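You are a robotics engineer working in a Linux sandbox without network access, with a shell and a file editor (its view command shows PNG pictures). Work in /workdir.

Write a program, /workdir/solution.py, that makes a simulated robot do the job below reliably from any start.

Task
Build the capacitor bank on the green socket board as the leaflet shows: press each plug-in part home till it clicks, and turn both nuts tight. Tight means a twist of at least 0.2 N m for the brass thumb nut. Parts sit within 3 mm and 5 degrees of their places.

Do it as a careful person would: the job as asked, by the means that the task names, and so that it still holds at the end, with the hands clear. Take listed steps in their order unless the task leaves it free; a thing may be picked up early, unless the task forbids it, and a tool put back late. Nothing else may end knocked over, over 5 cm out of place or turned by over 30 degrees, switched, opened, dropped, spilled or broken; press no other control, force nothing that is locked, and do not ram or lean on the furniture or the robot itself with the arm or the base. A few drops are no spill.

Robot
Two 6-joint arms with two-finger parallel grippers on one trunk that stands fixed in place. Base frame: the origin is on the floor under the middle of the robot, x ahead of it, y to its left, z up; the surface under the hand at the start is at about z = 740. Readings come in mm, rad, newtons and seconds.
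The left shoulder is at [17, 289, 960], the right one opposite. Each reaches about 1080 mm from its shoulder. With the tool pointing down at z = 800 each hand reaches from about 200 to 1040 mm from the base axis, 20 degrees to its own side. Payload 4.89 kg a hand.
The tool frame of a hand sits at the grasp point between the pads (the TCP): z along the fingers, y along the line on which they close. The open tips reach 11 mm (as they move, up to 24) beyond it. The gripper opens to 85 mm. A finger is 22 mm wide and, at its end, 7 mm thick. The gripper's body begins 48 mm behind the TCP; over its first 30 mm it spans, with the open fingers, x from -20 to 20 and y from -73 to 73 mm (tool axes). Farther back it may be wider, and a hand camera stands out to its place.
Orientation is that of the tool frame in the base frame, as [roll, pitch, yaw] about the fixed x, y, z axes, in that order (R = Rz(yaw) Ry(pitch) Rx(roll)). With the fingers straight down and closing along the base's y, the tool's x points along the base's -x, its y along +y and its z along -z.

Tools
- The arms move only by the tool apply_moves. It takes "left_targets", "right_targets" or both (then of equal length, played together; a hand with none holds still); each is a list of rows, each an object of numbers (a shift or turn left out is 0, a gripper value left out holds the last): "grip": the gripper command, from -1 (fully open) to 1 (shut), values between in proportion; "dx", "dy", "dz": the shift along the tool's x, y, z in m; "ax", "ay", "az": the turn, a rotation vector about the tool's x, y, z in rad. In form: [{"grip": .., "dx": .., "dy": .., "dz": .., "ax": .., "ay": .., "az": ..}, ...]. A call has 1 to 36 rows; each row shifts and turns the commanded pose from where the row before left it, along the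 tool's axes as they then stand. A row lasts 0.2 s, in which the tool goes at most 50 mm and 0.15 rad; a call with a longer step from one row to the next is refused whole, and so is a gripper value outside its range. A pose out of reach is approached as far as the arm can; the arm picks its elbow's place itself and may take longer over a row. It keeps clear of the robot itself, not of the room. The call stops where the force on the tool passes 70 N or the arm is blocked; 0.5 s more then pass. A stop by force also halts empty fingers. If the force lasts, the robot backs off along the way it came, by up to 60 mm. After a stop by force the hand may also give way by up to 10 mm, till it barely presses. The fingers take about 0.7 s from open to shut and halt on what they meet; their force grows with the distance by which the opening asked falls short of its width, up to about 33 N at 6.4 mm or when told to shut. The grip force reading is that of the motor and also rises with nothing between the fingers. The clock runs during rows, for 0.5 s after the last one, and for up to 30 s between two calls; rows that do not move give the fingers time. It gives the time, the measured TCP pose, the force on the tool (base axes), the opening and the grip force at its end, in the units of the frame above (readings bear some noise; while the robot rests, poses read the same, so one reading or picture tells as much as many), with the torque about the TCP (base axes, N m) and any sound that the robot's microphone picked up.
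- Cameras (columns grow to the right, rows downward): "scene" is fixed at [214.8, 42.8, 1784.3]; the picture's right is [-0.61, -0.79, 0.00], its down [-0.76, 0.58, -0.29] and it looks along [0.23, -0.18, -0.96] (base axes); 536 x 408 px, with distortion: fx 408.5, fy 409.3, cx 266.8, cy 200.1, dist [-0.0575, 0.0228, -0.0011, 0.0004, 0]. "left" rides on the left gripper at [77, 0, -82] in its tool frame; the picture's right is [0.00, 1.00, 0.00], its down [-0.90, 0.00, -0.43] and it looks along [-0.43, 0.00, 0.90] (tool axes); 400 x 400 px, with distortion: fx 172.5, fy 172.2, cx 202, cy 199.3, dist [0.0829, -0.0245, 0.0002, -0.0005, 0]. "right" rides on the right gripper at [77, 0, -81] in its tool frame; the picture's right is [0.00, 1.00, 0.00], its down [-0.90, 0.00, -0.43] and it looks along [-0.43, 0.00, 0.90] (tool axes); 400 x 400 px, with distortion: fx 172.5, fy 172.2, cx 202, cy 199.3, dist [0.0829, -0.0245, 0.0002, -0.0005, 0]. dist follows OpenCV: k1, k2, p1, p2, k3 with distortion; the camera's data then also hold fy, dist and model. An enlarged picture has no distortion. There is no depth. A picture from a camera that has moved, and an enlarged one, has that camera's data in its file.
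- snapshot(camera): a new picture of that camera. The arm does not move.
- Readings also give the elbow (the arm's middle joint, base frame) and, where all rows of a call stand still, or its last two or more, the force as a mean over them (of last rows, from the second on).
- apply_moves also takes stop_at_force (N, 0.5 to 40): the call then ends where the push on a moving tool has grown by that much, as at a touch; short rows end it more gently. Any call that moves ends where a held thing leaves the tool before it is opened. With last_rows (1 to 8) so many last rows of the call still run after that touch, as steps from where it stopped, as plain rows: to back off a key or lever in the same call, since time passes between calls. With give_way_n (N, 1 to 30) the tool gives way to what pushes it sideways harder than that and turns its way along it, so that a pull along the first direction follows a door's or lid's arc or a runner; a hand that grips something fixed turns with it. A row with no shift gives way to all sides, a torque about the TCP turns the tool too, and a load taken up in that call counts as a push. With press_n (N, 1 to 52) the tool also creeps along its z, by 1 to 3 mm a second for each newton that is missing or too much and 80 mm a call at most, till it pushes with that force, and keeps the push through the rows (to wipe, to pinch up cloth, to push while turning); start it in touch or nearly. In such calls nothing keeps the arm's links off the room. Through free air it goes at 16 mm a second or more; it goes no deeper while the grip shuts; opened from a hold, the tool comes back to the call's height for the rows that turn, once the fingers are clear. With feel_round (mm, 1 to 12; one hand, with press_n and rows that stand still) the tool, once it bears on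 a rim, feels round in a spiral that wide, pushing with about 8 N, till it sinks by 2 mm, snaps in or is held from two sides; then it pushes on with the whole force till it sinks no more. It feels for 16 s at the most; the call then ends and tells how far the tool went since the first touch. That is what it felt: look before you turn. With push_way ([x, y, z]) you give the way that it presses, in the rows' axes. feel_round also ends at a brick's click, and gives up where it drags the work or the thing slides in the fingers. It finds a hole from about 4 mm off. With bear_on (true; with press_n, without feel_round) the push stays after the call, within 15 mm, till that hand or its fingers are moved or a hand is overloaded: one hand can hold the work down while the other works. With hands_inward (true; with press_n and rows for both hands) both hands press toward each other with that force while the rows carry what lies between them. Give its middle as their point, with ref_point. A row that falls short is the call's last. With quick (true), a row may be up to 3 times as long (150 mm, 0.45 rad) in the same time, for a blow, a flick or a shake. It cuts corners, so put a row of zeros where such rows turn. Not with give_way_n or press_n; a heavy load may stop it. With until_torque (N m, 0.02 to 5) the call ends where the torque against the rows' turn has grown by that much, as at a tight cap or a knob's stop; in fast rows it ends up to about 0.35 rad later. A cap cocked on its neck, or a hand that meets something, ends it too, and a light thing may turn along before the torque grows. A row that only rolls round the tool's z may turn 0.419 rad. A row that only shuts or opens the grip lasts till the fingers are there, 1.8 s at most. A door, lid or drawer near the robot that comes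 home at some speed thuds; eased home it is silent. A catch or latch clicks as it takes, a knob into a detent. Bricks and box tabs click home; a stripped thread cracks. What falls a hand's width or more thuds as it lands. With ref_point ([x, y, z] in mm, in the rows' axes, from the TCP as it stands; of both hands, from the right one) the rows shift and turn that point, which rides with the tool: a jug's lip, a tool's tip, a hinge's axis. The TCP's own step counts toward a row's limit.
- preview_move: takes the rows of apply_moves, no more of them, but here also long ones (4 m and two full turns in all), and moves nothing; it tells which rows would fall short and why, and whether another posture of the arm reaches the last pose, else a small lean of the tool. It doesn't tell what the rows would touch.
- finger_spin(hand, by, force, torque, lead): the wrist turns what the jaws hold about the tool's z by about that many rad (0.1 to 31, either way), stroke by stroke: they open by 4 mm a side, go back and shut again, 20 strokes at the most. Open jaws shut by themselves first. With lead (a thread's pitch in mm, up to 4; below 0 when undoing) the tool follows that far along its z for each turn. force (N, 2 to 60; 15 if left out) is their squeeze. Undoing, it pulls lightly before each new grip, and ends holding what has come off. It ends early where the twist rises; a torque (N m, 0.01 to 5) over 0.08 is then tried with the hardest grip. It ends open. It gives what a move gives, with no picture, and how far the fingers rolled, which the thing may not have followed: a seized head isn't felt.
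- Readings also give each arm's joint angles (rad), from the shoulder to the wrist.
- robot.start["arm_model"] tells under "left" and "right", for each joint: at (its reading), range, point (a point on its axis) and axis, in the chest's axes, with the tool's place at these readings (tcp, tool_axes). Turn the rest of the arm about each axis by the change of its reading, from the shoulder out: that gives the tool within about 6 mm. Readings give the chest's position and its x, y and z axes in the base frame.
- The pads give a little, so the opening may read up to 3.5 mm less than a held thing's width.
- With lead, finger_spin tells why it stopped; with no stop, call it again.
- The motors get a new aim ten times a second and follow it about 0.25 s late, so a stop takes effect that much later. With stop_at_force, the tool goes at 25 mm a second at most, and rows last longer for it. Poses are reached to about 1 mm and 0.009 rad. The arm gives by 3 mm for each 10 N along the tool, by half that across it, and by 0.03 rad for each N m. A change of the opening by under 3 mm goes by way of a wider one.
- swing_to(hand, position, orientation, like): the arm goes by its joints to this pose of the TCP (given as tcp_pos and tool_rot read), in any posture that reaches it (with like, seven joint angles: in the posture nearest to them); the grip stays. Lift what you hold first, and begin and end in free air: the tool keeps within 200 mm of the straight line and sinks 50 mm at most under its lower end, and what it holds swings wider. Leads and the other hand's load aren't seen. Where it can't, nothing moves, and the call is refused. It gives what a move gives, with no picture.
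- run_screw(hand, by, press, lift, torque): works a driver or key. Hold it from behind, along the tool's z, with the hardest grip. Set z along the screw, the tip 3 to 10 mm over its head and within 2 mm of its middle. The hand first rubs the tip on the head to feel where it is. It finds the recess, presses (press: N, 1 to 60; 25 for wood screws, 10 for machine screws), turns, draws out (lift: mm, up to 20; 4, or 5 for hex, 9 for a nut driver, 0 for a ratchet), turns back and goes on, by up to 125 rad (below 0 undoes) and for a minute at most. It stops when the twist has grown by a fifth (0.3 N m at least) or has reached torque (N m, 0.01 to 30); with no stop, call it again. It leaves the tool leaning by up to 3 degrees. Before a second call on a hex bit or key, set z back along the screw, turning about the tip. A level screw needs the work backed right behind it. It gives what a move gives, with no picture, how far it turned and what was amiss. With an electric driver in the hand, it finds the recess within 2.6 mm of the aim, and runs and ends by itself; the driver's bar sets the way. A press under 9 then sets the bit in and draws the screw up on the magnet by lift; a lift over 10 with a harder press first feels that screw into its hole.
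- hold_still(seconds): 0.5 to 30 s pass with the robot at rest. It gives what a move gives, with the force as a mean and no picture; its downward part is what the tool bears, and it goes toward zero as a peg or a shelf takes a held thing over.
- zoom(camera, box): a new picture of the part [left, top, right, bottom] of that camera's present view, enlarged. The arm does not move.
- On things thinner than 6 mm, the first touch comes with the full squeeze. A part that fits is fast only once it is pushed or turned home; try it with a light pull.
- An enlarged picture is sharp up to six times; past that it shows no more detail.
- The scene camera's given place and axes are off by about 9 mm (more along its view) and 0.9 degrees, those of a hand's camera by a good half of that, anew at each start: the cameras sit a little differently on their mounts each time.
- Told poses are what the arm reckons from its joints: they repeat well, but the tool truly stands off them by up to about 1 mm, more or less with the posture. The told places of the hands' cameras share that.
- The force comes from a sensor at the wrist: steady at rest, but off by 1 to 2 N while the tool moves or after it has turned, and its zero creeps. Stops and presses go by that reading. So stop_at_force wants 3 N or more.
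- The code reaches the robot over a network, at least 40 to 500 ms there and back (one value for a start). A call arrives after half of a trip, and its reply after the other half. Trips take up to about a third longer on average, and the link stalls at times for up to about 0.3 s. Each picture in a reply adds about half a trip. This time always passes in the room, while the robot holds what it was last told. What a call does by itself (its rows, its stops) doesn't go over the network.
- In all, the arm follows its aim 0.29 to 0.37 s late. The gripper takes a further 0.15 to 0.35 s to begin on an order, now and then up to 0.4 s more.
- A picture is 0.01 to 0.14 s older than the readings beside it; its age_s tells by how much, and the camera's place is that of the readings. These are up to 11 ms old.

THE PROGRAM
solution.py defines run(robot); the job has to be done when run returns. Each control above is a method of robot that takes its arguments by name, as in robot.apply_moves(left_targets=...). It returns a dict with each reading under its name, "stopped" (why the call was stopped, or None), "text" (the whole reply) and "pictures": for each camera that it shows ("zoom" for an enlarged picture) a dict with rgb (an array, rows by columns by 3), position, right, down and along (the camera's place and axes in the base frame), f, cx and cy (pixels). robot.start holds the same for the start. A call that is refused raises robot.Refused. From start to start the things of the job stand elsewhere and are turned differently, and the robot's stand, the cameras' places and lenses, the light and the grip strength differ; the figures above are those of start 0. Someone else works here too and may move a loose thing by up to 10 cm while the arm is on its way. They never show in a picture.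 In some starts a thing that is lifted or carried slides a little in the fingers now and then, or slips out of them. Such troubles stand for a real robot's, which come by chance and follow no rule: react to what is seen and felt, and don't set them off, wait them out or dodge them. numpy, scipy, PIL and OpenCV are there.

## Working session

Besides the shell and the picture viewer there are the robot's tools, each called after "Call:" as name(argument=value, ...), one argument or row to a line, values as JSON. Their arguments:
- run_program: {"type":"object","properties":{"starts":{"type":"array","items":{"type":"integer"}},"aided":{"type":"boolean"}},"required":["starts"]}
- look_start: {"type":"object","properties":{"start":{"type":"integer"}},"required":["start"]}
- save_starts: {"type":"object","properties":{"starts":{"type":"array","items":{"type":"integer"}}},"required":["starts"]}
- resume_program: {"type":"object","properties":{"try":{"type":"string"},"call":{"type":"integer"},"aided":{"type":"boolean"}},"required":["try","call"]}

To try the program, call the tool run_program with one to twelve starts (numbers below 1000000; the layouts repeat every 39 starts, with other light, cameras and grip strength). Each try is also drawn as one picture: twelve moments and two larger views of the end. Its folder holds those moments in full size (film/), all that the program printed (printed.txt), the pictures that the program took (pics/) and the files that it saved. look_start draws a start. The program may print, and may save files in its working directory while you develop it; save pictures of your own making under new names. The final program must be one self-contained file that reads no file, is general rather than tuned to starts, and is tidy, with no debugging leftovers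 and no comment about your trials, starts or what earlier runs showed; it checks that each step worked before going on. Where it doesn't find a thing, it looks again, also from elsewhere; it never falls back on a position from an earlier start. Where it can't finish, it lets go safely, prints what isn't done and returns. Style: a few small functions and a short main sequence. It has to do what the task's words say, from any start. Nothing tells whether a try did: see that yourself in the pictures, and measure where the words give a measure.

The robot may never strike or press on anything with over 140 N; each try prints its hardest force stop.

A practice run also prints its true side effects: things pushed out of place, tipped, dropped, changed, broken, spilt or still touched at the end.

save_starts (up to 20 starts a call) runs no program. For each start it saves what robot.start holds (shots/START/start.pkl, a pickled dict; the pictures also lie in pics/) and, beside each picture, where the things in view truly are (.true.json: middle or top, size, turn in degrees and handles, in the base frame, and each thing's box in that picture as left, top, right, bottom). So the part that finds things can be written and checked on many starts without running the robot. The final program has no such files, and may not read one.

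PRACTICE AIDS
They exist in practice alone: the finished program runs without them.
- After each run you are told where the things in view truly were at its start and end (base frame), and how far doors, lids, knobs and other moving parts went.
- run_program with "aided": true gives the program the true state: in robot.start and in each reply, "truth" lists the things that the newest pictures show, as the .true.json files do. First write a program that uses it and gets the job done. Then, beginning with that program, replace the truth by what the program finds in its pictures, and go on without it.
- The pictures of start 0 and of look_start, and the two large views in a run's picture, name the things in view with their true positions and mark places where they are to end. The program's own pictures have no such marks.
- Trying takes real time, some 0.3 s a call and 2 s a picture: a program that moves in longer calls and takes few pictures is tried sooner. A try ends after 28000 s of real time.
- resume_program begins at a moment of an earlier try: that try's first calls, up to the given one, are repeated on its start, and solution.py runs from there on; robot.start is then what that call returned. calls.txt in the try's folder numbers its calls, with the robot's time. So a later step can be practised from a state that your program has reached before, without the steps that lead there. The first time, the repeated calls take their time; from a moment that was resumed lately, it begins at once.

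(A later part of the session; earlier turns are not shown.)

```bash
cd /workdir && sed -n 86,345p dev/p2.py
```

```text
class Kind(Shape):
    """A sort of part. Its frame sits in the middle of its underside: x along its width, z up."""

    def __init__(self, name, colour, bodies, bores=(), pin_x=None, label=None, spin=180, entry=9, rounding=0.8):
        super().__init__(bodies)
        self.name, self.colour, self.label, self.entry = name, colour, label, entry
        self.shade = {'yellow': 'warm', 'brass': 'warm', 'white': None}.get(colour, colour)
        self.spins = [turn('z', angle) for angle in range(0, 360, spin)]
        self.pins = [rod(1.5, -8, 0, shift(x), 6) for x in ((-pin_x, pin_x) if pin_x else ())]
        self.whole, self.pin_shape = Shape(bodies + self.pins), self.pins and Shape(self.pins)
        edges = np.concatenate([body.edges for body in bodies])
        for own, other in ((2, 3), (3, 2)):
            edges = edges[self.distance(edges[:, 0] + 0.6 * edges[:, own] - 0.3 * edges[:, other]) > 0]
        rims = [bore.edges[np.abs((bore.edges[:, 2] * bore.edges[:, 3]).sum(1)) < 0.1] for bore in bores]
        self.edges = np.concatenate([edges] + [rim[:, [0, 1, 2, 2]] for rim in rims])
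        self.sharp = np.arange(len(self.edges)) >= len(edges)
        self.sharp[:len(edges)] = (edges[:, 2] * edges[:, 3]).sum(1) < 0.5
        self.rounding = rounding * (self.sharp & (np.arange(len(self.edges)) < len(edges)))

    def spun(self, pose, rotation):
        """The pose turned about the part's own middle."""
        return pose @ frame(self.middle) @ rotation @ frame(-self.middle)

    def resting(self, rotation, x, y):
        """The part turned so, with its middle at x, y and its lowest point on the table."""
        middle = carry(rotation, self.middle)
        return shift(x - middle[0], y - middle[1], TABLE - self.whole.lowest(rotation)) @ rotation


class Part:
    """A loose part, with how surely it was seen."""

    def __init__(self, kind, pose, score):
        self.kind, self.pose, self.score = kind, pose, score
        self.centre, self.thing = kind.centre(pose), (kind.whole, pose)
        self.sure = score > (0.82 if kind in (RESISTOR, NUT) else 0.72)


ACROSS = shift(z=19) @ turn('x', 90)
CAPACITOR = Kind('capacitor', 'yellow', [block((-21, -10, 0), (21, 10, 32))], pin_x=14, rounding=1.3,
                 label=lettering([('0.33 uF', 13.2, 18.5, 24), ('1200 V', 12, 10, 15.5)], 10))
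SENSOR = Kind('sensor', 'blue', [block((-17, -8, 0), (17, 8, 18.5)), rod(15, -8, 8, ACROSS)],
              bores=[rod(5, -8, 8, ACROSS, 12)], pin_x=10, rounding=1.0)
RESISTOR = Kind('resistor', 'white', [block((-24, -7, 0), (24, 7, 18))], pin_x=18)
BAR = Kind('clamp bar', 'red', [block((-114, -11, 0), (114, 11, 10), spacing=5)],
           bores=[rod(3.65, 0, 10, shift(x), 12) for x in (-102, 102)], entry=21)
NUT = Kind('thumb nut', 'brass', [rod(13, 8, 18), rod(9, 0, 8)], bores=[rod(3.3, 0, 18, facets=12)], spin=15, entry=11)
KINDS = [BAR, CAPACITOR, SENSOR, NUT, RESISTOR]

# The board's frame sits in its middle at the height of the sockets' tops, y along the capacitors' row.
CAPACITOR_SEATS = [shift(20, y) for y in (70, 42, 14, -14, -42, -70)]
SENSOR_SEAT = shift(-38, 52) @ turn('z', 90)
RESISTOR_SEAT = shift(-38, -52) @ turn('z', 90)
STEPS = ([(CAPACITOR, seat) for seat in CAPACITOR_SEATS] + [(SENSOR, SENSOR_SEAT), (RESISTOR, RESISTOR_SEAT)]
         + [(BAR, shift(20, 0, 33) @ turn('z', 90))] + [(NUT, shift(20, y, 43)) for y in (102, -102)])
HOLES = np.array([carry(seat, (side * pin_x, 0, -0.3)) for side in (-1, 1) for seat, pin_x in
                  [(seat, 14) for seat in CAPACITOR_SEATS] + [(SENSOR_SEAT, 10), (RESISTOR_SEAT, 18)]])
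PLATE = Kind('board', 'green', [block((-60, -120, -22), (60, 120, -12), spacing=6)], rounding=0)
BOARD = Shape(PLATE.bodies + [block((-3, -84, -12), (43, 84, 0), spacing=6), block((-49, 32, -12), (-27, 72, 0)),
                              block((-48, -78, -12), (-28, -26, 0))]
              + [rod(radius, -12, top, shift(20, y), 6) for y in (-102, 102) for radius, top in ((7, 33), (4, 54))])
BAR_REST = Shape([block((-70, -6, -10), (70, 6, -3))] + [block((x - 7, -27, -10), (x + 7, 27, 0)) for x in (-75, 75)])
PALM = Shape([block((-20, -73, -80), (20, 73, -42))])

# Room that the hands keep out of: the leaflet with what is behind it, and (in the board's frame) chart and wall.
LEAFLET = Shape([Prism([(0, 0), (260, 0), (260, 266), (135, 266)], -211, 211, turn('x', 90), 8)])
BACKDROP = Shape([Prism([(190, -22), (390, -22), (340, 280)], 455, 900, turn('x', 90), 12),
                  block((385, -900, -22), (600, 600, 800), spacing=100)])


def tip(gap):
    """How far the fingers reach beyond the tool's grasp point at this opening."""
    return 24 - 57.15 * (1 - np.sqrt(1 - (gap / 114.3 - 0.122) ** 2))


@functools.cache
def fingers(width, play=0):
    """The room that the fingers take up as they close on this width from so far off each side."""
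    end = tip(width)
    return Shape([block((-11, width / 2, end - 38), (11, width / 2 + play + thickness, end - short), turn('z', side))
                  for thickness, short in ((7, 0), (13, 6)) for side in (0, 180)])


@functools.cache
def hand(width, play):
    """The fingers, their links, the gripper's body, the camera and the wrist."""
    half, end = width / 2 + play, tip(width)
    links = np.array([(half + 13, end - 35), (half + 31.5, end - 45), (68, -62), (68, -93)])
    links = cv2.convexHull(np.r_[links, links * (-1, 1)].astype(np.float32))[:, 0]
    return Shape(fingers(width, play).bodies + [
        Prism(links, -14, 14, turn('z', 90) @ turn('x', 90), 6),
        block((-20, -half - 13, -80), (20, half + 13, end - 38), spacing=6),
        block((-53, -22, -110), (0, 22, -74), spacing=10), block((0, -23, -113), (108, 23, -66), spacing=10),
        rod(45, -150, -78, facets=12, spacing=12), rod(62, -310, -150, facets=12, spacing=20)])


# ---------------------------------------------------------------- pictures

def ramp(values, zero, one):
    return np.clip((values - zero) / (one - zero), 0, 1)


def disc(radius):
    return cv2.getStructuringElement(cv2.MORPH_ELLIPSE, (2 * round(radius) + 1,) * 2)


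COLOURS = {   # from how much redder and yellower than the table a pixel is, and how much brighter
    'yellow': lambda red, yellow, bright: ramp(yellow, 0.35, 0.65) * ramp(red, 0.5, 0.35),
    'brass': lambda red, yellow, bright: ramp(yellow + ramp(bright, 0, 0.3) * 0.2, 0.2, 0.45) * ramp(red, 0.55, 0.4),
    'warm': lambda red, yellow, bright: ramp(yellow + ramp(bright, 0, 0.3) * 0.15, 0.15, 0.4) * ramp(red, 0.8, 0.6),
    'blue': lambda red, yellow, bright: ramp(-red, 0.1, 0.25) * ramp(-yellow, 0.15, 0.35),
    'red': lambda red, yellow, bright: ramp(red, 0.55, 0.8) * ramp(yellow, 0.5, 0.3),
    'green': lambda red, yellow, bright: ramp(-red, 0.1, 0.25) * ramp(yellow, -0.2, -0.1),
    'pink': lambda red, yellow, bright: ramp(red, 0.1, 0.2) * ramp(red, 0.7, 0.6) * ramp(yellow, 0.05, -0.05),
    'white': lambda red, yellow, bright: (ramp(-yellow - red, 0.02, 0.07) * ramp(np.hypot(red, yellow), 0.3, 0.2)
                                          * ramp(bright, -0.5, 0)),
    'table': lambda red, yellow, bright: ramp(np.hypot(red, yellow * 0.6), 0.16, 0.1) * ramp(bright, -1.5, -1.2),
    'marked': lambda red, yellow, bright: ramp(np.hypot(red, yellow), 0.03, 0.07),
}


class View:
    """A picture from a hand camera, with the pose that the hand had."""

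    def __init__(self, arm, picture):
        self.arm, self.told = arm, arm.told
        self.focus, self.centre = picture['f'], (picture['cx'], picture['cy'])
        self.rgb = cv2.GaussianBlur(picture['rgb'].astype(np.float32), (0, 0), 0.7)
        logs = np.log(cv2.GaussianBlur(self.rgb, (0, 0), 0.8) + 8)
        self.tints = np.dstack([logs[..., 0] - logs[..., 1], logs[..., 1] - logs[..., 2],
                                logs[..., 1] - np.percentile(logs[..., 1], 65)]).astype(np.float32)
        self.glare = ramp(self.rgb[..., :2].min(2), 220, 238) * ramp(self.tints[..., 2], 0.05, 0.15)
        self.masks, self.in_front = {}, []

    @property
    def camera(self):
        return frame(self.arm.offset) @ self.told @ self.arm.mount

    def project(self, points):
        seen = carry(inv(self.camera), points)
        return seen[..., :2] / np.maximum(seen[..., 2:], 1) * self.focus + self.centre

    def sample(self, image, points):
        """The image's values where these points appear; not a number outside the picture."""
        spots = self.project(points).astype(np.float32)
        rows = spots.reshape(-1, spots.shape[-2], 2)
        values = np.concatenate([cv2.remap(image, rows[first:first + 30000], None, cv2.INTER_LINEAR,
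                                           borderValue=(np.nan,) * 4) for first in range(0, len(rows), 30000)])
        return values.reshape(spots.shape[:-1] + image.shape[2:])

    def mask(self, colour):
        if colour not in self.masks:
            tints = self.tints - np.r_[self.arm.table_tint, 0].astype(np.float32)
            shining = self.glare * (colour in ('brass', 'warm'))   # metal may mirror a lamp
            self.masks[colour] = np.maximum(COLOURS[colour](*tints.transpose(2, 0, 1)), shining).astype(np.float32)
        return self.masks[colour]

    def pixel(self, point):
        """The size of a pixel at this point."""
        return carry(inv(self.camera), point)[2] / self.focus

    def silhouette(self, points):
        """Which pixels a convex thing with these corners covers."""
        hull = cv2.convexHull(np.clip(self.project(points), -1e4, 1e4).round().astype(np.int32))
        covered = cv2.fillConvexPoly(np.zeros(self.rgb.shape[:2], np.uint8), hull, 1)
        return cv2.dilate(covered, np.ones((5, 5))) > 0

    def floor(self, things):
        """For each pixel, how high the thing that it shows may be; the line of sight is free above that."""
        heights = np.full(self.rgb.shape[:2], TABLE + 75, np.float32)
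        for colour, height in (('yellow', 22), ('pink', 16), ('green', 11), ('table', 0)):
            heights[self.mask(colour) > 0.5] = TABLE + height
        for shape, pose in things:
            for body in shape.bodies:
                points = carry(pose, body.vertices)
                covered = self.silhouette(points)
                heights[covered] = np.minimum(heights[covered], TABLE if shape is LEAFLET else points[:, 2].max())
        pixel = (self.camera[2, 3] - TABLE) / self.focus
        return cv2.dilate(cv2.erode(heights, disc(3 / pixel)), disc(4 / pixel))

    def dark_spots(self, radius):
        """The middles of small dark spots of about this radius in pixels."""
        grey = self.rgb.max(axis=2)
        depth = 1 - grey / np.maximum(cv2.morphologyEx(grey, cv2.MORPH_CLOSE, disc(2.5 * radius)), 30)
        labels, count = ndimage.label(depth > 0.4)
        areas = np.bincount(labels.ravel()) / (np.pi * radius ** 2)
        wanted = [i for i in range(1, count + 1) if 0.2 < areas[i] < 4]
        return np.reshape(ndimage.center_of_mass(depth - 0.35, labels, wanted), (-1, 2))[:, ::-1]


class Plan:
    """How much of a colour the views show over a stretch of the table, seen from above."""
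    CELL = 2.0

    def __init__(self, views, colour, low, high, z, things=()):
        self.low = np.array(low[:2], float)
        x, y = np.meshgrid(*(np.arange(a, b, self.CELL) for a, b in zip(low[:2], high[:2])), indexing='ij')
        self.points = np.dstack([x, y, np.full(x.shape, z)])
        masks = [view.mask(colour).copy() for view in views]
        for (shape, pose), (view, mask) in itertools.product(things, zip(views, masks)):
            if shape is LEAFLET or isinstance(shape, Kind):
                mask[view.silhouette(carry(pose, shape.vertices))] = np.nan
        layers = np.array([view.sample(mask, self.points) for view, mask in zip(views, masks)])
        self.values = (np.nansum(layers, 0) / np.maximum(np.isfinite(layers).sum(0), 1)).astype(np.float32)

    def match(self, outline, yaws, margin=6):
        """For each cell, how well the outline fits there with a free margin round it, and at which yaw."""
        half = int((norm(outline[:, :2], axis=1).max() + margin) / self.CELL) + 2
        scores = []
        for yaw in yaws:
            hull = cv2.convexHull(((carry(turn('z', yaw), outline)[:, 1::-1] / self.CELL + half) * 16).astype(np.int32))
            inner = cv2.fillConvexPoly(np.zeros((2 * half + 1,) * 2, np.float32), hull, 1, shift=4)
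            ring = cv2.dilate(inner, disc(margin / self.CELL)) - inner
            scores.append(cv2.filter2D(self.values, -1, inner / inner.sum() - 0.6 * ring / ring.sum(),
                                       borderType=cv2.BORDER_CONSTANT))
        return np.max(scores, axis=0), np.array(yaws)[np.argmax(scores, axis=0)]

    def best(self, half_x, half_y, yaws, margin):
        """The pose and the score of the rectangle that fits best."""
        scores, turns = self.match(corners((-half_x, -half_y, 0), (half_x, half_y, 0)), yaws, margin)
        cell = np.unravel_index(scores.argmax(), scores.shape)
        return frame(self.points[cell]) @ turn('z', turns[cell]), scores[cell]


# ---------------------------------------------------------------- fitting parts to pictures

def visible_edges(kind, pose, view):
    """Points on the edges that the view shows, the way across each, its weight, and whether it is outline."""
    points, along, one, other = kind.edges.transpose(1, 0, 2)
    rays = carry(inv(pose), view.camera[:3, 3]) - points
    rays /= norm(rays, axis=1, keepdims=True)
    facing = ((one * rays).sum(1) > 0) * 1 + ((other * rays).sum(1) > 0)
    shown = (facing == 1) | ((facing == 2) & kind.sharp)
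    if len(kind.bodies) > 1:
        shown &= kind.distance(points + rays * np.array([2, 5, 9, 15])[:, None, None]).min(0) > -0.3
    for shape, place in view.in_front:
        sight = points[shown] + rays[shown] * np.arange(2, max(60, kind.size[0]), 4)[:, None, None]
        free = shape.distance(carry(inv(place) @ pose, sight)).min(0) > -0.5
        shown[shown] = free | ~free.any()
    across = np.cross(along, rays)
    weights = norm(across, axis=1) + 1e-9
    across *= (np.where((across * (one + other)).sum(1) < 0, -1, 1) / weights)[:, None]
    overhang = np.abs((one * across).sum(1)) + np.abs((other * across).sum(1)) - 1
    rounding = np.where(facing == 1, overhang, 0.3 * ((one + other) * across).sum(1)) * kind.rounding
    points = points - across * rounding[:, None]
    groups, weights = np.abs(along[shown]).argmax(1), weights[shown]
    weights = weights * (weights.sum() / 3 + 5) / (np.bincount(groups, weights)[groups] + 5)   # short edges count too
    return carry(pose, points[shown]), across[shown] @ pose[:3, :3].T, weights, facing[shown] == 1


def edge_strength(view, colour, points, across, outline, offsets, half):
    """How strong an edge of a thing of this colour each point has, at each offset across it."""
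    inner, outer = (points[:, None] + across[:, None] * (offsets + side * half)[:, None] for side in (-1, 1))
    one, other = view.sample(view.rgb, inner), view.sample(view.rgb, outer)
    strength = norm(one - other, axis=2) / (7 + 0.04 * norm(one + other, axis=2))
    if colour:
        within, beyond = (view.sample(view.mask(colour), line) for line in (inner, outer))
        strength *= np.where(outline[:, None], ramp(within, 0, 0.6) * (1 - 0.5 * ramp(beyond, 0.7, 1)),
                             ramp(np.maximum(within, beyond), 0, 0.6))
```

```bash
cd /workdir && cat dev/p3.py
```

```text
# ---------------------------------------------------------------- planning grips

PAD = np.array([(x, 0, -z) for x in range(-10, 11, 2) for z in range(3, 37, 2)], float)
APPROACH = 35
HANDOVER = 1.5


class Grip:
    """A way to hold a part: the tool's pose in the part's frame. The firmer the hold, the lower its cost."""

    def __init__(self, kind, pose):
        self.kind, self.pose = kind, pose
        self.width = round(kind.size[np.abs(pose[:3, 1]).argmax()])
        self.lean = np.degrees(np.arccos(np.clip(-pose[2, 2], -1, 1)))
        pads = PAD + (0, 0, tip(self.width))
        touching = np.all([kind.distance(carry(pose, pads + (0, side * (self.width / 2 - 1.2), 0))) < 0
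                           for side in (-1, 1)], axis=0)
        part = carry(inv(pose), np.r_[[kind.middle], kind.whole.vertices])
        self.area, self.off_centre, depth = 4 * touching.sum(), abs(part[0, 0]), tip(self.width) - part[:, 2].min()
        self.cost = np.inf
        if self.area > 40 and depth < 36:
            self.cost = 200 / self.area + norm(pads[touching].mean(0) - part[0]) / 25 + depth / 100

    def seating_cost(self):
        """How ill this grip suits putting the part in its place."""
        most_lean, most_off = (4, 2) if self.kind is NUT else (22, 40 if self.kind is BAR else 9)
        if self.lean > most_lean or self.off_centre > most_off or self.kind is CAPACITOR and self.width < 40:
            return np.inf
        return self.cost + self.lean / 20 + self.off_centre / 8


@functools.cache
def grips(kind):
    """All the usable ways to hold a part of this kind."""
    closings = [turn('z', 90), np.eye(4), turn('x', 90)]
    places = list(itertools.product((0, -8, 8, -15, 15), (-9, -6, -3, 0, 3, 5, 7, 10, 13)))
    if kind is NUT:
        closings, places = kind.spins[:12] + closings[2:], [(0, depth) for depth in (-3, 0, 3, 5, 6.5)]
    found = []
    for closing, angle in itertools.product(closings, range(0, 360, 15)):
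        axes = frame(kind.middle) @ closing @ turn('y', angle)
        width = kind.size[np.abs(axes[:3, 1]).argmax()]
        for across, depth in places:
            pose = axes @ shift(across, 0, depth - tip(min(width, 80)))
            if width < 60 and Grip(kind, pose).cost < np.inf and (
                    not kind.pins or fingers(round(width), 7).clearance(pose, [(kind.pin_shape, np.eye(4))]) > 2):
                found += [Grip(kind, pose), Grip(kind, pose @ turn('z', 180))]
    return found


def sweep(tool):
    """Poses along the last stretch of a hand's way to a part."""
    return [tool @ shift(z=-back) for back in (0, APPROACH / 2, APPROACH)]


@functools.cache
def can_share(giving, taking, spare=True):
    """Whether two hands can hold a part together, and come and go; with room to spare, or only just."""
    margin = spare * (0.7 if giving.kind is NUT else 3)
    angle = np.degrees(np.arccos(np.clip(giving.pose[:3, 2] @ taking.pose[:3, 2], -1, 1)))
    pairs = [(giving.pose, pose) for pose in sweep(taking.pose)] + [(sweep(giving.pose)[1], taking.pose)]
    return 55 < angle < 155 and all(
        model(giving.width, 5).clearance(one, [(model(taking.width, 5), other)]) > margin
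        for model in (fingers, hand) for one, other in pairs)


def meeting(giver, giving, taker, taking):
    """Where to hold a part so that both arms reach it with these grips, or None."""
    a, b = giving.pose[:3, 2], taking.pose[:3, 2]
    across, down = (a - b) / norm(a - b), (a + b) / norm(a + b)
    axes = np.diag((giver.side, -giver.side, -1)) @ np.array([np.cross(across, down), across, down])
    for yaw, roll in itertools.product((0, 30, -30), (0, 20, -20)):
        pose = shift(430) @ turn('z', yaw) @ turn('x', roll) @ frame(axes=axes) @ frame(-giving.kind.middle)
        lowest = min(giving.kind.whole.lowest(pose), *(hand(grip.width, 7).lowest(pose @ grip.pose)
                                                       for grip in (giving, taking)))
        pose = shift(z=FREE_AIR - lowest) @ pose
        if all(arm.reaches(*(pose @ grip.pose @ shift(z=-back) for back in (0, 45, 90)))
               for arm, grip in ((giver, giving), (taker, taking))):
            return pose
    return None


class Surroundings:
    """The room round a loose part: the things known to be there, and what fresh views show to be free."""

    def __init__(self, part, things, views):
        self.part, self.things, self.views = part, things, views
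        self.floors = [view.floor(things + [part.thing]) for view in views]

    def admit(self, shape, pose, margin):
        points = carry(pose, shape.skin)
        points = points[points[:, 2] < TABLE + 77]
        points = points[self.part.kind.distance(carry(inv(self.part.pose), points)) > 3.4]
        seen_free = not len(points) or np.any([view.sample(floor, points) < points[:, 2] - 1
                                               for view, floor in zip(self.views, self.floors)], axis=0).all()
        return seen_free and shape.clearance(shift(z=margin - 1) @ pose, self.things) > margin


Route = collections.namedtuple('Route', 'cost grip meeting')
Pick = collections.namedtuple('Pick', 'cost arm grip play part views')


class Planner:
    """Chooses the grips that bring a part from the table to one seat."""

    def __init__(self, bench, kind, place):
        self.bench, self.arms, self.kind, self.place = bench, bench.arms, kind, place
        self.finals = sorted((grip for grip in grips(kind) if grip.seating_cost < np.inf and grip.off_centre < 1),
                             key=lambda grip: grip.seating_cost)
        self.relays = sorted((grip for grip in grips(kind) if kind is NUT and grip.width < 20),
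                             key=lambda grip: grip.cost)   # a nut is turned over by way of a grip on its faces
        self.route, self.failed = functools.cache(self.route), []

    @property
    def seat(self):
        return self.bench.board @ self.place

    def other(self, arm):
        return self.arms[arm is self.arms[0]]

    def seated(self, arm, grip):
        """The tool's pose when the part, held so, is in its seat; None where that cannot be."""
        if grip.seating_cost < np.inf:
            tools = [self.seat @ spin @ grip.pose for spin in self.kind.spins]
            for tool in sorted(tools, key=lambda tool: apart(tool, DOWN)[1] + apart(tool, arm.tool)[1] / 2):
                room = hand(grip.width, 4).clearance(shift(z=2) @ tool, self.bench.fixed)
                if room > 3 and arm.reaches(tool, shift(z=80) @ tool):
                    return tool
        return None

    def route(self, arm, grip):
        """How to go on with a part held so: with this grip, with the other hand's, or by laying it aside."""
        taker = self.other(arm)
        best = Route(self.finals[0].seating_cost + 5, None, None)
        if grip.seating_cost < best.cost and self.seated(arm, grip) is not None:
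            best = Route(grip.seating_cost, grip, None)
        for taking in self.finals + self.relays:
            relay = taking.seating_cost == np.inf
            cost = HANDOVER + (self.finals[0].seating_cost + 1.5 * HANDOVER if relay else taking.seating_cost)
            if cost < best.cost and can_share(grip, taking) and (relay or self.seated(taker, taking) is not None):
                pose = meeting(arm, grip, taker, taking)
                if pose is not None:
                    return Route(cost, taking, pose)
        return best

    def pick(self, room):
        """The best way to lift a part, or None if it is hemmed in."""
        part, options, best = room.part, [], None
        if self.kind.whole.clearance(shift(z=8) @ self.bench.way_out(part) @ part.pose, room.things) < -2:
            return None
        for grip in grips(self.kind):
            tool = part.pose @ grip.pose
            if tool[2, 2] < -0.75 and fingers(grip.width, 4).lowest(tool) > TABLE + 2:
                cost = grip.cost + np.arccos(min(-tool[2, 2], 1)) * 2.5 + apart(tool, DOWN)[1] / 600
                cost += 2 * sum(max(apart(tool, failed)) < 10 for failed in self.failed)
                onward = min(grip.seating_cost, self.finals[0].seating_cost + HANDOVER)
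                options += [(cost + extra, onward, grip, play, margin)
                            for extra, play, margin in ((0, 7, 5), (0.5, 5, 3), (1.2, 3.5, 1.2))]
        for cost, onward, grip, play, margin in sorted(options, key=lambda option: option[0] + option[1]):
            if best and cost + onward > best.cost:
                break
            tool = part.pose @ grip.pose
            if all(room.admit(hand(grip.width, play), pose, margin) for pose in sweep(tool)):
                for arm in self.arms:
                    if arm.reaches(sweep(tool)[-1], tool, shift(z=110) @ tool):
                        total = cost + max(0, -arm.side * tool[1, 3]) / 300 + self.route(arm, grip).cost
                        if not best or total < best.cost:
                            best = Pick(total, arm, grip, play, part, room.views)
        return best

    def drag(self, room):
        """An arm, a pose for its shut fingertips on a hemmed-in part, and a shift that draws the part clear."""
        part, ways = room.part, []
        for heading in range(0, 360, 20):
            way = turn('z', heading)[:3, 0]
            poses = [frame(way * length + (0, 0, 4)) @ part.pose for length in (10, 20, 30, 40)]
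            inward = way[:2] @ ((self.seat[0, 3] - 150, self.seat[1, 3]) - part.centre[:2])
            if inward > 0 and all(room.admit(self.kind, pose, -1) for pose in poses):
                ways.append((self.kind.clearance(poses[-1], room.things), way * 40))
        top = (*part.centre[:2], carry(part.pose, self.kind.vertices)[:, 2].max())
        for _, way in sorted(ways, key=lambda option: -option[0]):
            for tilt, yaw, arm in itertools.product((0, -15, 15, -30), range(0, 360, 30), self.arms):
                tool = frame(top) @ turn('z', yaw) @ DOWN @ turn('y', tilt) @ shift(z=-tip(0))
                poses = [frame(way * share + (0, 0, 4)) @ tool for share in (0, 0.5, 1)]
                if all(room.admit(hand(0, 0), pose, 3) for pose in poses) and arm.reaches(*poses):
                    return arm, tool, frame(way)
        return None
```

```bash
cd /workdir && cat dev/p4.py
```

```text
# ---------------------------------------------------------------- the bench

def square(centre, half):
    return np.array(centre) + corners((-half, -half, 0), (half, half, 0))


class Bench:
    """The arms, and what they have seen of the things on the table."""
    SLANTS = [(-55, 115, 225), (-55, -115, 225), (-125, 20, 225)]

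    def __init__(self, robot):
        readings = dict(robot.start)
        self.arms = [Arm(robot, name, readings) for name in ('left', 'right')]
        self.board, self.leaflet, self.rest = None, None, None
        self.built, self.loose, self.views, self.retries = [], [], [], 0
        self.stations = itertools.cycle([(-30, 265, 185), (-10, 340, 235), (-75, 180, 235), (-50, 280, 235)])

    @property
    def signs(self):
        """The tall things at the back of the table, the leaflet first, as (shape, pose)."""
        return [] if self.leaflet is None else [(LEAFLET, self.leaflet), (BACKDROP, self.board)]

    @property
    def fixed(self):
        """All that is to stay where it is, as (shape, pose)."""
        return (self.signs + [(BOARD, self.board)] + [(BAR_REST, self.rest)] * (self.rest is not None)
                + [(kind, self.board @ place) for kind, place in self.built])

    def clear_of_signs(self, arm, tools):
        return all(shape.clearance(pose, self.signs) > 12 for tool in tools for shape, pose in arm.parts(tool))

    def way_out(self, part):
        """The shift that draws a part out from under a side edge of the leaflet; none if it lies in the open."""
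        y = carry(inv(self.leaflet), part.centre)[1]
        under = abs(y) > 205 and part.kind.whole.clearance(part.pose, self.signs[:1]) < 2
        return frame(self.leaflet[:3, 1] * np.sign(y) * 22 * under)

    def travel(self, arm, goal):
        """Takes the hand up into free air and round the signs, to the goal or to right above it."""
        arm.move(arm.aloft(arm.tool))
        goal = arm.aloft(goal)
        if not self.clear_of_signs(arm, arm.path(goal, 30)):
            for pose in (arm.tool, goal):
                too_near = max(0, carry(inv(self.leaflet), pose[:3, 3])[0] + 120)
                arm.move(frame(-too_near * self.leaflet[:3, 0]) @ pose)
        arm.move(goal)

    def park(self, arm):
        self.travel(arm, shift(450, arm.side * 400, TABLE + 260) @ DOWN)

    def make_way(self, arm):
        """Parks the other arm."""
        self.park(self.arms[arm is self.arms[0]])

    def arm_for(self, point):
        """The arm on this point's side, with the other out of its way."""
        arm = self.arms[int(point[1] < self.board[1, 3] / 2)]
        self.make_way(arm)
        return arm

    def survey(self):
        """Takes pictures of the whole table, each time from other places."""
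        (back, out, half), self.views = next(self.stations), []
        for x, arm in itertools.product((770, 455), self.arms):
            self.travel(arm, arm.eye_at((x + back, arm.side * out, TABLE + 420)))
            arm.open(85)
            self.views += [arm.look(square((x, arm.side * y, TABLE), half)) for y in (115, 390)]

    def find_board(self):
        """Finds the board and the leaflet, and calibrates the cameras on the board's holes."""
        self.survey()
        for arm in self.arms:
            learn_table_tint(arm, self.views)
        rough, views = find_plate(self.views, (300, -400), (900, 400))[0], []
        for arm in self.arms:
            self.make_way(arm)
            side = arm.side
            for offset, yaw, tilt in (((-70, 0, 300), 0, 0), ((-30, side * 70, 210), 0, 0), ((0, -90, 215), 85, 0),
                                      ((0, 90, 215), -85, 0), ((0, side * 170, 190), -side * 90, -35)):
                self.travel(arm, arm.eye_at(rough[:3, 3] + offset, yaw, tilt))
                views.append(arm.look(carry(rough, corners((-48, -82, 0), (45, 82, 0)))))
        self.board = calibrate(self.arms, views, rough)
        self.review()

    def follow_board(self):
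        """Sees whether the board, which lies loose, has shifted."""
        arm = min(self.arms, key=lambda arm: (arm.load is not None, apart(arm.tool, self.board)[0]))
        self.make_way(arm)
        for half, offset in ((140, (10, 0, 250)), (260, (-40, 0, 400)), (140, (0, 20, 280))):
            middle = self.board[:3, 3]
            pose, score = find_plate([self.look_at(arm, middle, half, offset)], middle - 260, middle + 260)
            moved = norm(carry(pose, HOLES) - carry(self.board, HOLES), axis=1).max()
            if score > 0.5 and moved > 1.7:
                self.board = at_height(pose, middle[2])
            if half < 200 and score > (0.35 if moved < 1.7 else 0.5):
                return
        raise Trouble('the board does not show clearly')

    def review(self):
        """Works out from the last survey where the leaflet and the loose parts are."""
        self.leaflet = find_leaflet(self.views, self.board)
        middle = self.board[:2, 3]
        self.take_stock(self.views, middle + (-390, -480), middle + (330, 420), KINDS)

    def look_round(self):
        self.survey()
        self.review()

    def take_stock(self, views, low, high, kinds):
        """Replaces what was known of the loose parts on this stretch by what the views show."""
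        self.loose = [part for part in self.loose if part.kind not in kinds
                      or (part.centre[:2] < low).any() or (part.centre[:2] > high).any()]
        wanted = [kind for kind, _ in STEPS[len(self.built):]]
        sockets = [(kind, self.board @ place) for kind, place in STEPS if kind.pins]
        for view in views:
            view.in_front = self.signs[:1]
        for kind in filter(wanted.__contains__, kinds):
            look_alikes = sockets if kind in (SENSOR, RESISTOR) else []
            self.loose += find_parts(kind, views, low, high, self.fixed + self.others() + look_alikes)

    def others(self, part=None):
        return [other.thing for other in self.loose if other is not part and other.sure]

    def look_at(self, arm, point, half, offset):
        """A picture of a spot, from this offset across the tool."""
        for back, yaw, flip in itertools.product((0, 40, 80), (0, -90, 90, -135, 135), (1, -1)):
            way = carry(turn('z', arm.side * yaw), np.multiply(offset, (1, arm.side * flip, 1)))
            tool = arm.eye_at(point + way + (-back, arm.side * back / 2, 0), arm.side * yaw)
            if arm.solve(tool) is not None and self.clear_of_signs(arm, [tool]):
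                self.travel(arm, tool)
                return arm.look(square(point, half))
        raise Trouble(f'no view of {point.round()}')

    def look_twice(self, point, half):
        arm, slant = self.arm_for(point), self.SLANTS[self.retries % len(self.SLANTS)]
        return [self.look_at(arm, point, half, offset) for offset in ((-10, 0, 235), slant)]

    def inspect(self, rough):
        """Looks closely at where a part was seen. Returns the room round each part of its kind there."""
        kind, point = rough.kind, np.r_[rough.centre[:2], TABLE + 12]
        self.loose = [part for part in self.loose if part is not rough]
        views = self.look_twice(point, 140 if kind is BAR else 115)
        self.take_stock(views, point[:2] - 80, point[:2] + 80, KINDS if kind is BAR else KINDS[1:])
        near = [part for part in self.loose if part.kind is kind and norm(part.centre[:2] - point[:2]) < 55]
        self.loose = [part for part in self.loose if part not in near or part.sure]
        near = [part for part in near if part.sure]
        if kind is BAR and near and self.rest is None and kind.lowest(near[0].pose) > TABLE + 7:
            self.rest = at_height(near[0].pose, TABLE + 10)
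        return [Surroundings(part, self.fixed + self.others(part), views) for part in near]

    def candidates(self, kind, failed):
        """The loose parts of a kind: untried ones first, then those on the board, then the surest and the freest."""
        def promise(part):
            return (-(sum(norm(part.centre - tool[:3, 3]) < 40 for tool in failed) // 2),
                    part.sure and ground(part.centre, [(PLATE, self.board)]) > 0,
                    min(part.score, 0.85) * 200 + kind.clearance(part.pose, self.others(part)) + part.score)
        return sorted((part for part in self.loose if part.kind is kind), key=promise, reverse=True)

    def free_spot(self, near):
        """A bare spot on the table in front of the board."""
        middle = self.board[:2, 3]
        plan = Plan(self.views, 'table', middle + (-280, -330), middle + (-50, 300), TABLE)
        things = self.fixed + [part.thing for part in self.loose]
        bare = (plan.values > 0.5) & ~within(plan.points + (0, 0, 6), things, 0)
        room = ndimage.distance_transform_edt(np.pad(ndimage.binary_closing(bare), 1))[1:-1, 1:-1] * plan.CELL
        merits = np.minimum(room, 75) - norm(plan.points[..., :2] - near[:2], axis=2) / 40
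        return plan.points[np.unravel_index(merits.argmax(), merits.shape)]

    def lay_aside(self, arm):
        """Sets the part that a hand holds down on a bare spot, or the bar on its rest."""
        kind, grip = arm.load.kind, arm.load
        if kind is BAR and self.rest is not None:
            poses = [self.rest @ spin for spin in kind.spins]
        else:
            level, spot = levelled(kind, DOWN @ inv(grip.pose)), self.free_spot(arm.tool[:3, 3])
            poses = [kind.resting(turn('z', yaw) @ level, *spot[:2]) for yaw in range(0, 360, 45)]
        poses = [pose for pose in poses if arm.reaches(pose @ grip.pose, shift(z=110) @ pose @ grip.pose)]
        if not poses:
            raise Trouble(f'there is no place for the {kind.name}')
        pose = min(poses, key=lambda pose: apart(pose @ grip.pose, DOWN)[1])
        self.make_way(arm)
        self.travel(arm, pose @ grip.pose)
        arm.feel(shift(z=-5) @ pose @ grip.pose, 4)
        arm.open(grip.width + 14)
        self.loose.append(Part(kind, pose, 1.0))
        arm.move(arm.aloft(arm.tool), 20)

    def empty_hands(self):
        """Lays aside what the hands hold, and looks for a part that has fallen."""
        for arm in self.arms:
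            if not arm.load:
                continue
            arm.shut()
            if arm.gap > 8:
                self.lay_aside(arm)
            else:
                self.look_round()


# ---------------------------------------------------------------- handling one part

class Job(Planner):
    """Brings one part from the table to its seat."""

    def choose(self):
        """Finds a part that can be lifted; failing that, draws one clear or surveys the table anew."""
        hemmed_in = []
        for rough in self.bench.candidates(self.kind, self.failed)[:6]:
            rooms = self.bench.inspect(rough)
            picks = [pick for pick in map(self.pick, rooms) if pick]
            if picks:
                return min(picks, key=lambda pick: pick.cost)
            hemmed_in += rooms
        for room in hemmed_in:
            plan = self.drag(room)
            if plan:
                self.draw_clear(room.part, *plan)
                raise Trouble(f'a {self.kind.name} was hemmed in and had to be drawn clear')
        self.bench.look_round()
        raise Trouble(f'no {self.kind.name} could be lifted')

    def draw_clear(self, part, arm, tool, way):
        self.bench.make_way(arm)
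        arm.shut()
        self.bench.travel(arm, tool)
        if not arm.feel(shift(z=-6) @ tool, 4):
            arm.slide(way @ arm.tool, 2, press_n=8, push_way=(-arm.tool[2, :3]).tolist())
        arm.move(arm.aloft(arm.tool))
        arm.open(85)
        self.bench.loose = [Part(self.kind, way @ part.pose, part.score) if other is part else other
                            for other in self.bench.loose]

    def close_in(self, arm, tool):
        if not arm.feel(tool):
            arm.move(tool @ shift(z=-APPROACH))
            raise Trouble(f'the {arm.name} hand touched something on its way to the {self.kind.name}')

    def look_between(self, lookers, pose):
        """Pictures of the part at this pose, from hands whose fingers may hide some of it."""
        region = carry(pose, self.kind.middle + corners(-self.kind.size / 2 - 12, self.kind.size / 2 + 12))
        views = [looker.look(region) for looker in lookers]
        for view in views:
            view.in_front = self.bench.signs[:1] + [(shape, looker.tool) for looker in lookers
                                                    for shape in (fingers(looker.gap), PALM)]
        return views

    def pick_up(self):
        """Lifts a part off the table and returns the arm that holds it."""
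        _, arm, grip, play, part, views = self.choose()
        kind, gap = self.kind, grip.width + 2 * play
        self.failed.append(part.pose @ grip.pose)
        self.bench.make_way(arm)
        arm.open(gap)
        ready = part.pose @ grip.pose @ shift(z=-APPROACH)
        self.bench.travel(arm, ready)
        if not arm.feel(ready):
            raise Trouble(f'something is in the way above the {kind.name}')
        close, idle = self.look_between([arm], part.pose), arm.read('force')
        pose = refine(kind, part.pose, views + close, (2, 2, 2, 1, 1, 3), reaches=(3, 2, 2, 1.3, 1.3))
        if agreement(kind, pose, close) < 0.6:
            self.bench.look_round()
            raise Trouble(f'the {kind.name} is no longer where it was')
        tool = pose @ grip.pose
        self.close_in(arm, shift(z=max(0, TABLE + 2 - fingers(grip.width).lowest(tool))) @ tool)
        arm.shut()
        if not arm.holds(grip.width) or not arm.lift(idle, self.bench.way_out(part)):
            arm.open(gap)
            raise Trouble(f'the fingers did not get hold of a loose {kind.name}')
        arm.load = grip
        self.bench.loose.remove(part)
        arm.move(arm.aloft(arm.tool), 20)
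        self.check_hold(arm)
        self.failed.pop()
        return arm

    def check_hold(self, arm):
        if not arm.holds(arm.load.width):
            raise Trouble(f'the {self.kind.name} has slipped')

    def measure(self, arm, *watchers):
        """Sees how the part really sits in the fingers, and returns its pose."""
        self.check_hold(arm)
        kind, expected = self.kind, arm.tool @ inv(arm.load.pose)
        views = self.look_between([arm, *watchers], expected)
        pose = fit_in_fingers(kind, expected, arm.tool, views)
        if agreement(kind, pose, views) < 0.55:
            raise Trouble(f'the {kind.name} does not show clearly in the fingers')
        arm.load = Grip(kind, inv(pose) @ arm.tool)
        return pose

    def hand_over(self, giver, route):
        """Passes the part to the other hand, unless it has shifted too far. Returns the arm that holds it."""
        taker, grip = self.other(giver), route.grip
        self.bench.travel(giver, route.meeting @ giver.load.pose)
        taker.open(grip.width + 11)
        ready = giver.tool @ inv(giver.load.pose) @ grip.pose
        self.bench.travel(taker, ready @ shift(z=-90))
        leaving = taker
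        try:
            taker.move(ready @ shift(z=-APPROACH - 10), 20)
            tool = self.measure(giver, taker) @ grip.pose
            if can_share(giver.load, grip, spare=False) and apart(tool, ready)[1] < 15:
                taker.move(tool @ shift(z=-APPROACH))
                self.close_in(taker, tool)
                taker.shut()
                if taker.holds(grip.width):
                    taker.load, leaving = grip, giver
                leaving.open((leaving.load or grip).width + 10)
                leaving.move(leaving.tool @ shift(z=-APPROACH - 10), 10)
                self.measure(self.other(leaving), leaving)
        finally:
            leaving.move(leaving.tool @ shift(z=-45))
            self.bench.park(leaving)
        return self.other(leaving)

    def set_in(self, arm):
        """Lowers the part on to its seat and presses it home. Tells whether it went in."""
        kind, tool = self.kind, self.seated(arm, arm.load)
        if tool is not None:
            self.bench.make_way(arm)
            self.bench.travel(arm, tool)
            self.measure(arm)
            tool = self.seated(arm, arm.load)
        if tool is None:
            return False
        arm.move(arm.aloft(tool))
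        idle = arm.read('force')
        if arm.feel(shift(z=kind.entry + 2) @ tool):
            clicked = arm.press(16, 4) if kind.pins else arm.press(9, 3)
            if kind.pins and not clicked and (arm.tool - tool)[2, 3] < 6:
                clicked = arm.press(28, 1)
            across, high = norm((arm.tool - tool)[:2, 3]), (arm.tool - tool)[2, 3]
            if clicked if kind.pins else across < 4 and high < (9.7 if kind is NUT else 3.5):
                return True
        if not arm.lift(idle):
            return True
        arm.move(arm.aloft(arm.tool), 10)
        self.bench.follow_board()
        return False

    def tighten(self, arm):
        """Runs the nut down its stud, then twists it till it has twice borne more than the 0.2 N m asked for."""
        arm.load, borne = None, 0
        if not any(arm.spin(by=31, lead=1, torque=0.08) for _ in range(4)):
            raise Trouble('the thumb nut does not run down its stud')
        for torque in [0.3] * 4 + [0.25] * 3 + [0.22] * 4 + [0.21] * 4:   # weak fingers slip at the higher twists
            borne += arm.spin(by=4, lead=0.1, torque=torque, force=60)
            if borne == 2:
                return
        raise Trouble('the thumb nut does not get tight')

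    def let_go(self, arm, width):
        """Leaves the part in its seat and checks that it sits there."""
        arm.open(width + 9)
        arm.move(shift(z=APPROACH) @ arm.tool, 12)
        views = self.look_between([arm], self.seat)
        pose = refine(self.kind, self.seat, views, (1, 1, 3, 2, 2, 2), reaches=(3, 3, 2, 1.3, 1.3))
        if agreement(self.kind, pose, views) < 0.55 or apart(pose, self.seat)[0] > 3.5:
            raise Trouble(f'the {self.kind.name} is not in its seat')

    def deliver(self):
        """Takes a part from the table to its seat and makes it fast there."""
        arm, misses = self.pick_up(), 0
        for _ in range(6):
            route = self.route(arm, arm.load)
            if route.grip is None or misses == 2:
                break
            if route.meeting is not None:
                arm = self.hand_over(arm, route)
            elif self.set_in(arm):
                width = arm.load.width
                if self.kind is NUT:
                    self.tighten(arm)
                return self.let_go(arm, width)
            else:
                misses += 1
        raise Trouble(f'the {self.kind.name} needs a better grip')

    def occupant(self):
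        """The pose of a part that stands in the seat already, or None."""
        kind = self.kind
        views = self.bench.look_twice(kind.centre(self.seat), 130 if kind is BAR else 60)
        fits = [refine(kind, shift(z=z) @ self.seat, views, (2, 2, 6, 3, 3, 3)) for z in (0, 7)]
        part = max((Part(kind, fit, likeness(kind, fit, views)) for fit in fits), key=lambda part: part.score)
        off = (part.pose - self.seat)[:3, 3]
        return part.pose if part.sure and norm(off[:2]) < 3 and -3 < off[2] < kind.entry else None

    def make_fast(self, pose):
        """Presses a part home with shut fingertips, or tightens a nut, that stands in its seat."""
        kind, arm = self.kind, self.bench.arm_for(pose[:3, 3])
        gap, height = (26, 4) if kind is NUT else (0, kind.size[2])
        tool = frame(carry(pose, (0, 0, height))) @ DOWN @ shift(z=-tip(gap))
        arm.open(gap + 10 * (kind is NUT))
        self.bench.travel(arm, tool)
        if kind is NUT:
            self.close_in(arm, tool)
            self.tighten(arm)
        elif arm.feel(shift(z=-4) @ tool, 4):
            raise Trouble(f'there is no {kind.name} in the seat')
        else:
            arm.press(25, 1)
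        arm.move(shift(z=3) @ arm.tool)
        self.let_go(arm, 50)

    def attempt(self):
        """One try at this seat, from whatever state the last try left."""
        self.bench.empty_hands()
        self.bench.follow_board()
        pose = self.occupant() if self.bench.retries else None
        if pose is None:
            self.deliver()
        else:
            self.make_fast(pose)
        self.bench.built.append((self.kind, self.place))


# ---------------------------------------------------------------- the job

def persist(bench, step, tries):
    """Tries a step till it works. A picture that shows too little to fit a part to is a trouble like any other."""
    for count in range(tries):
        bench.retries = count
        try:
            return step()
        except (Trouble, ValueError, cv2.error) as trouble:
            print(f'Setback: {trouble}.')
    raise Trouble('a step has failed too often')


def run(robot):
    bench = Bench(robot)
    with contextlib.suppress(Trouble):
        persist(bench, bench.find_board, 4)
        for kind, place in STEPS:
            persist(bench, Job(bench, kind, place).attempt, 16)
    for step in [bench.empty_hands] + [functools.partial(bench.park, arm) for arm in bench.arms]:
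        with contextlib.suppress(Trouble):
            persist(bench, step, 2)
    left = [kind.name for kind, _ in STEPS[len(bench.built):]]
    print('Not fitted: ' + ', '.join(left) if left else 'The capacitor bank is built.')
```

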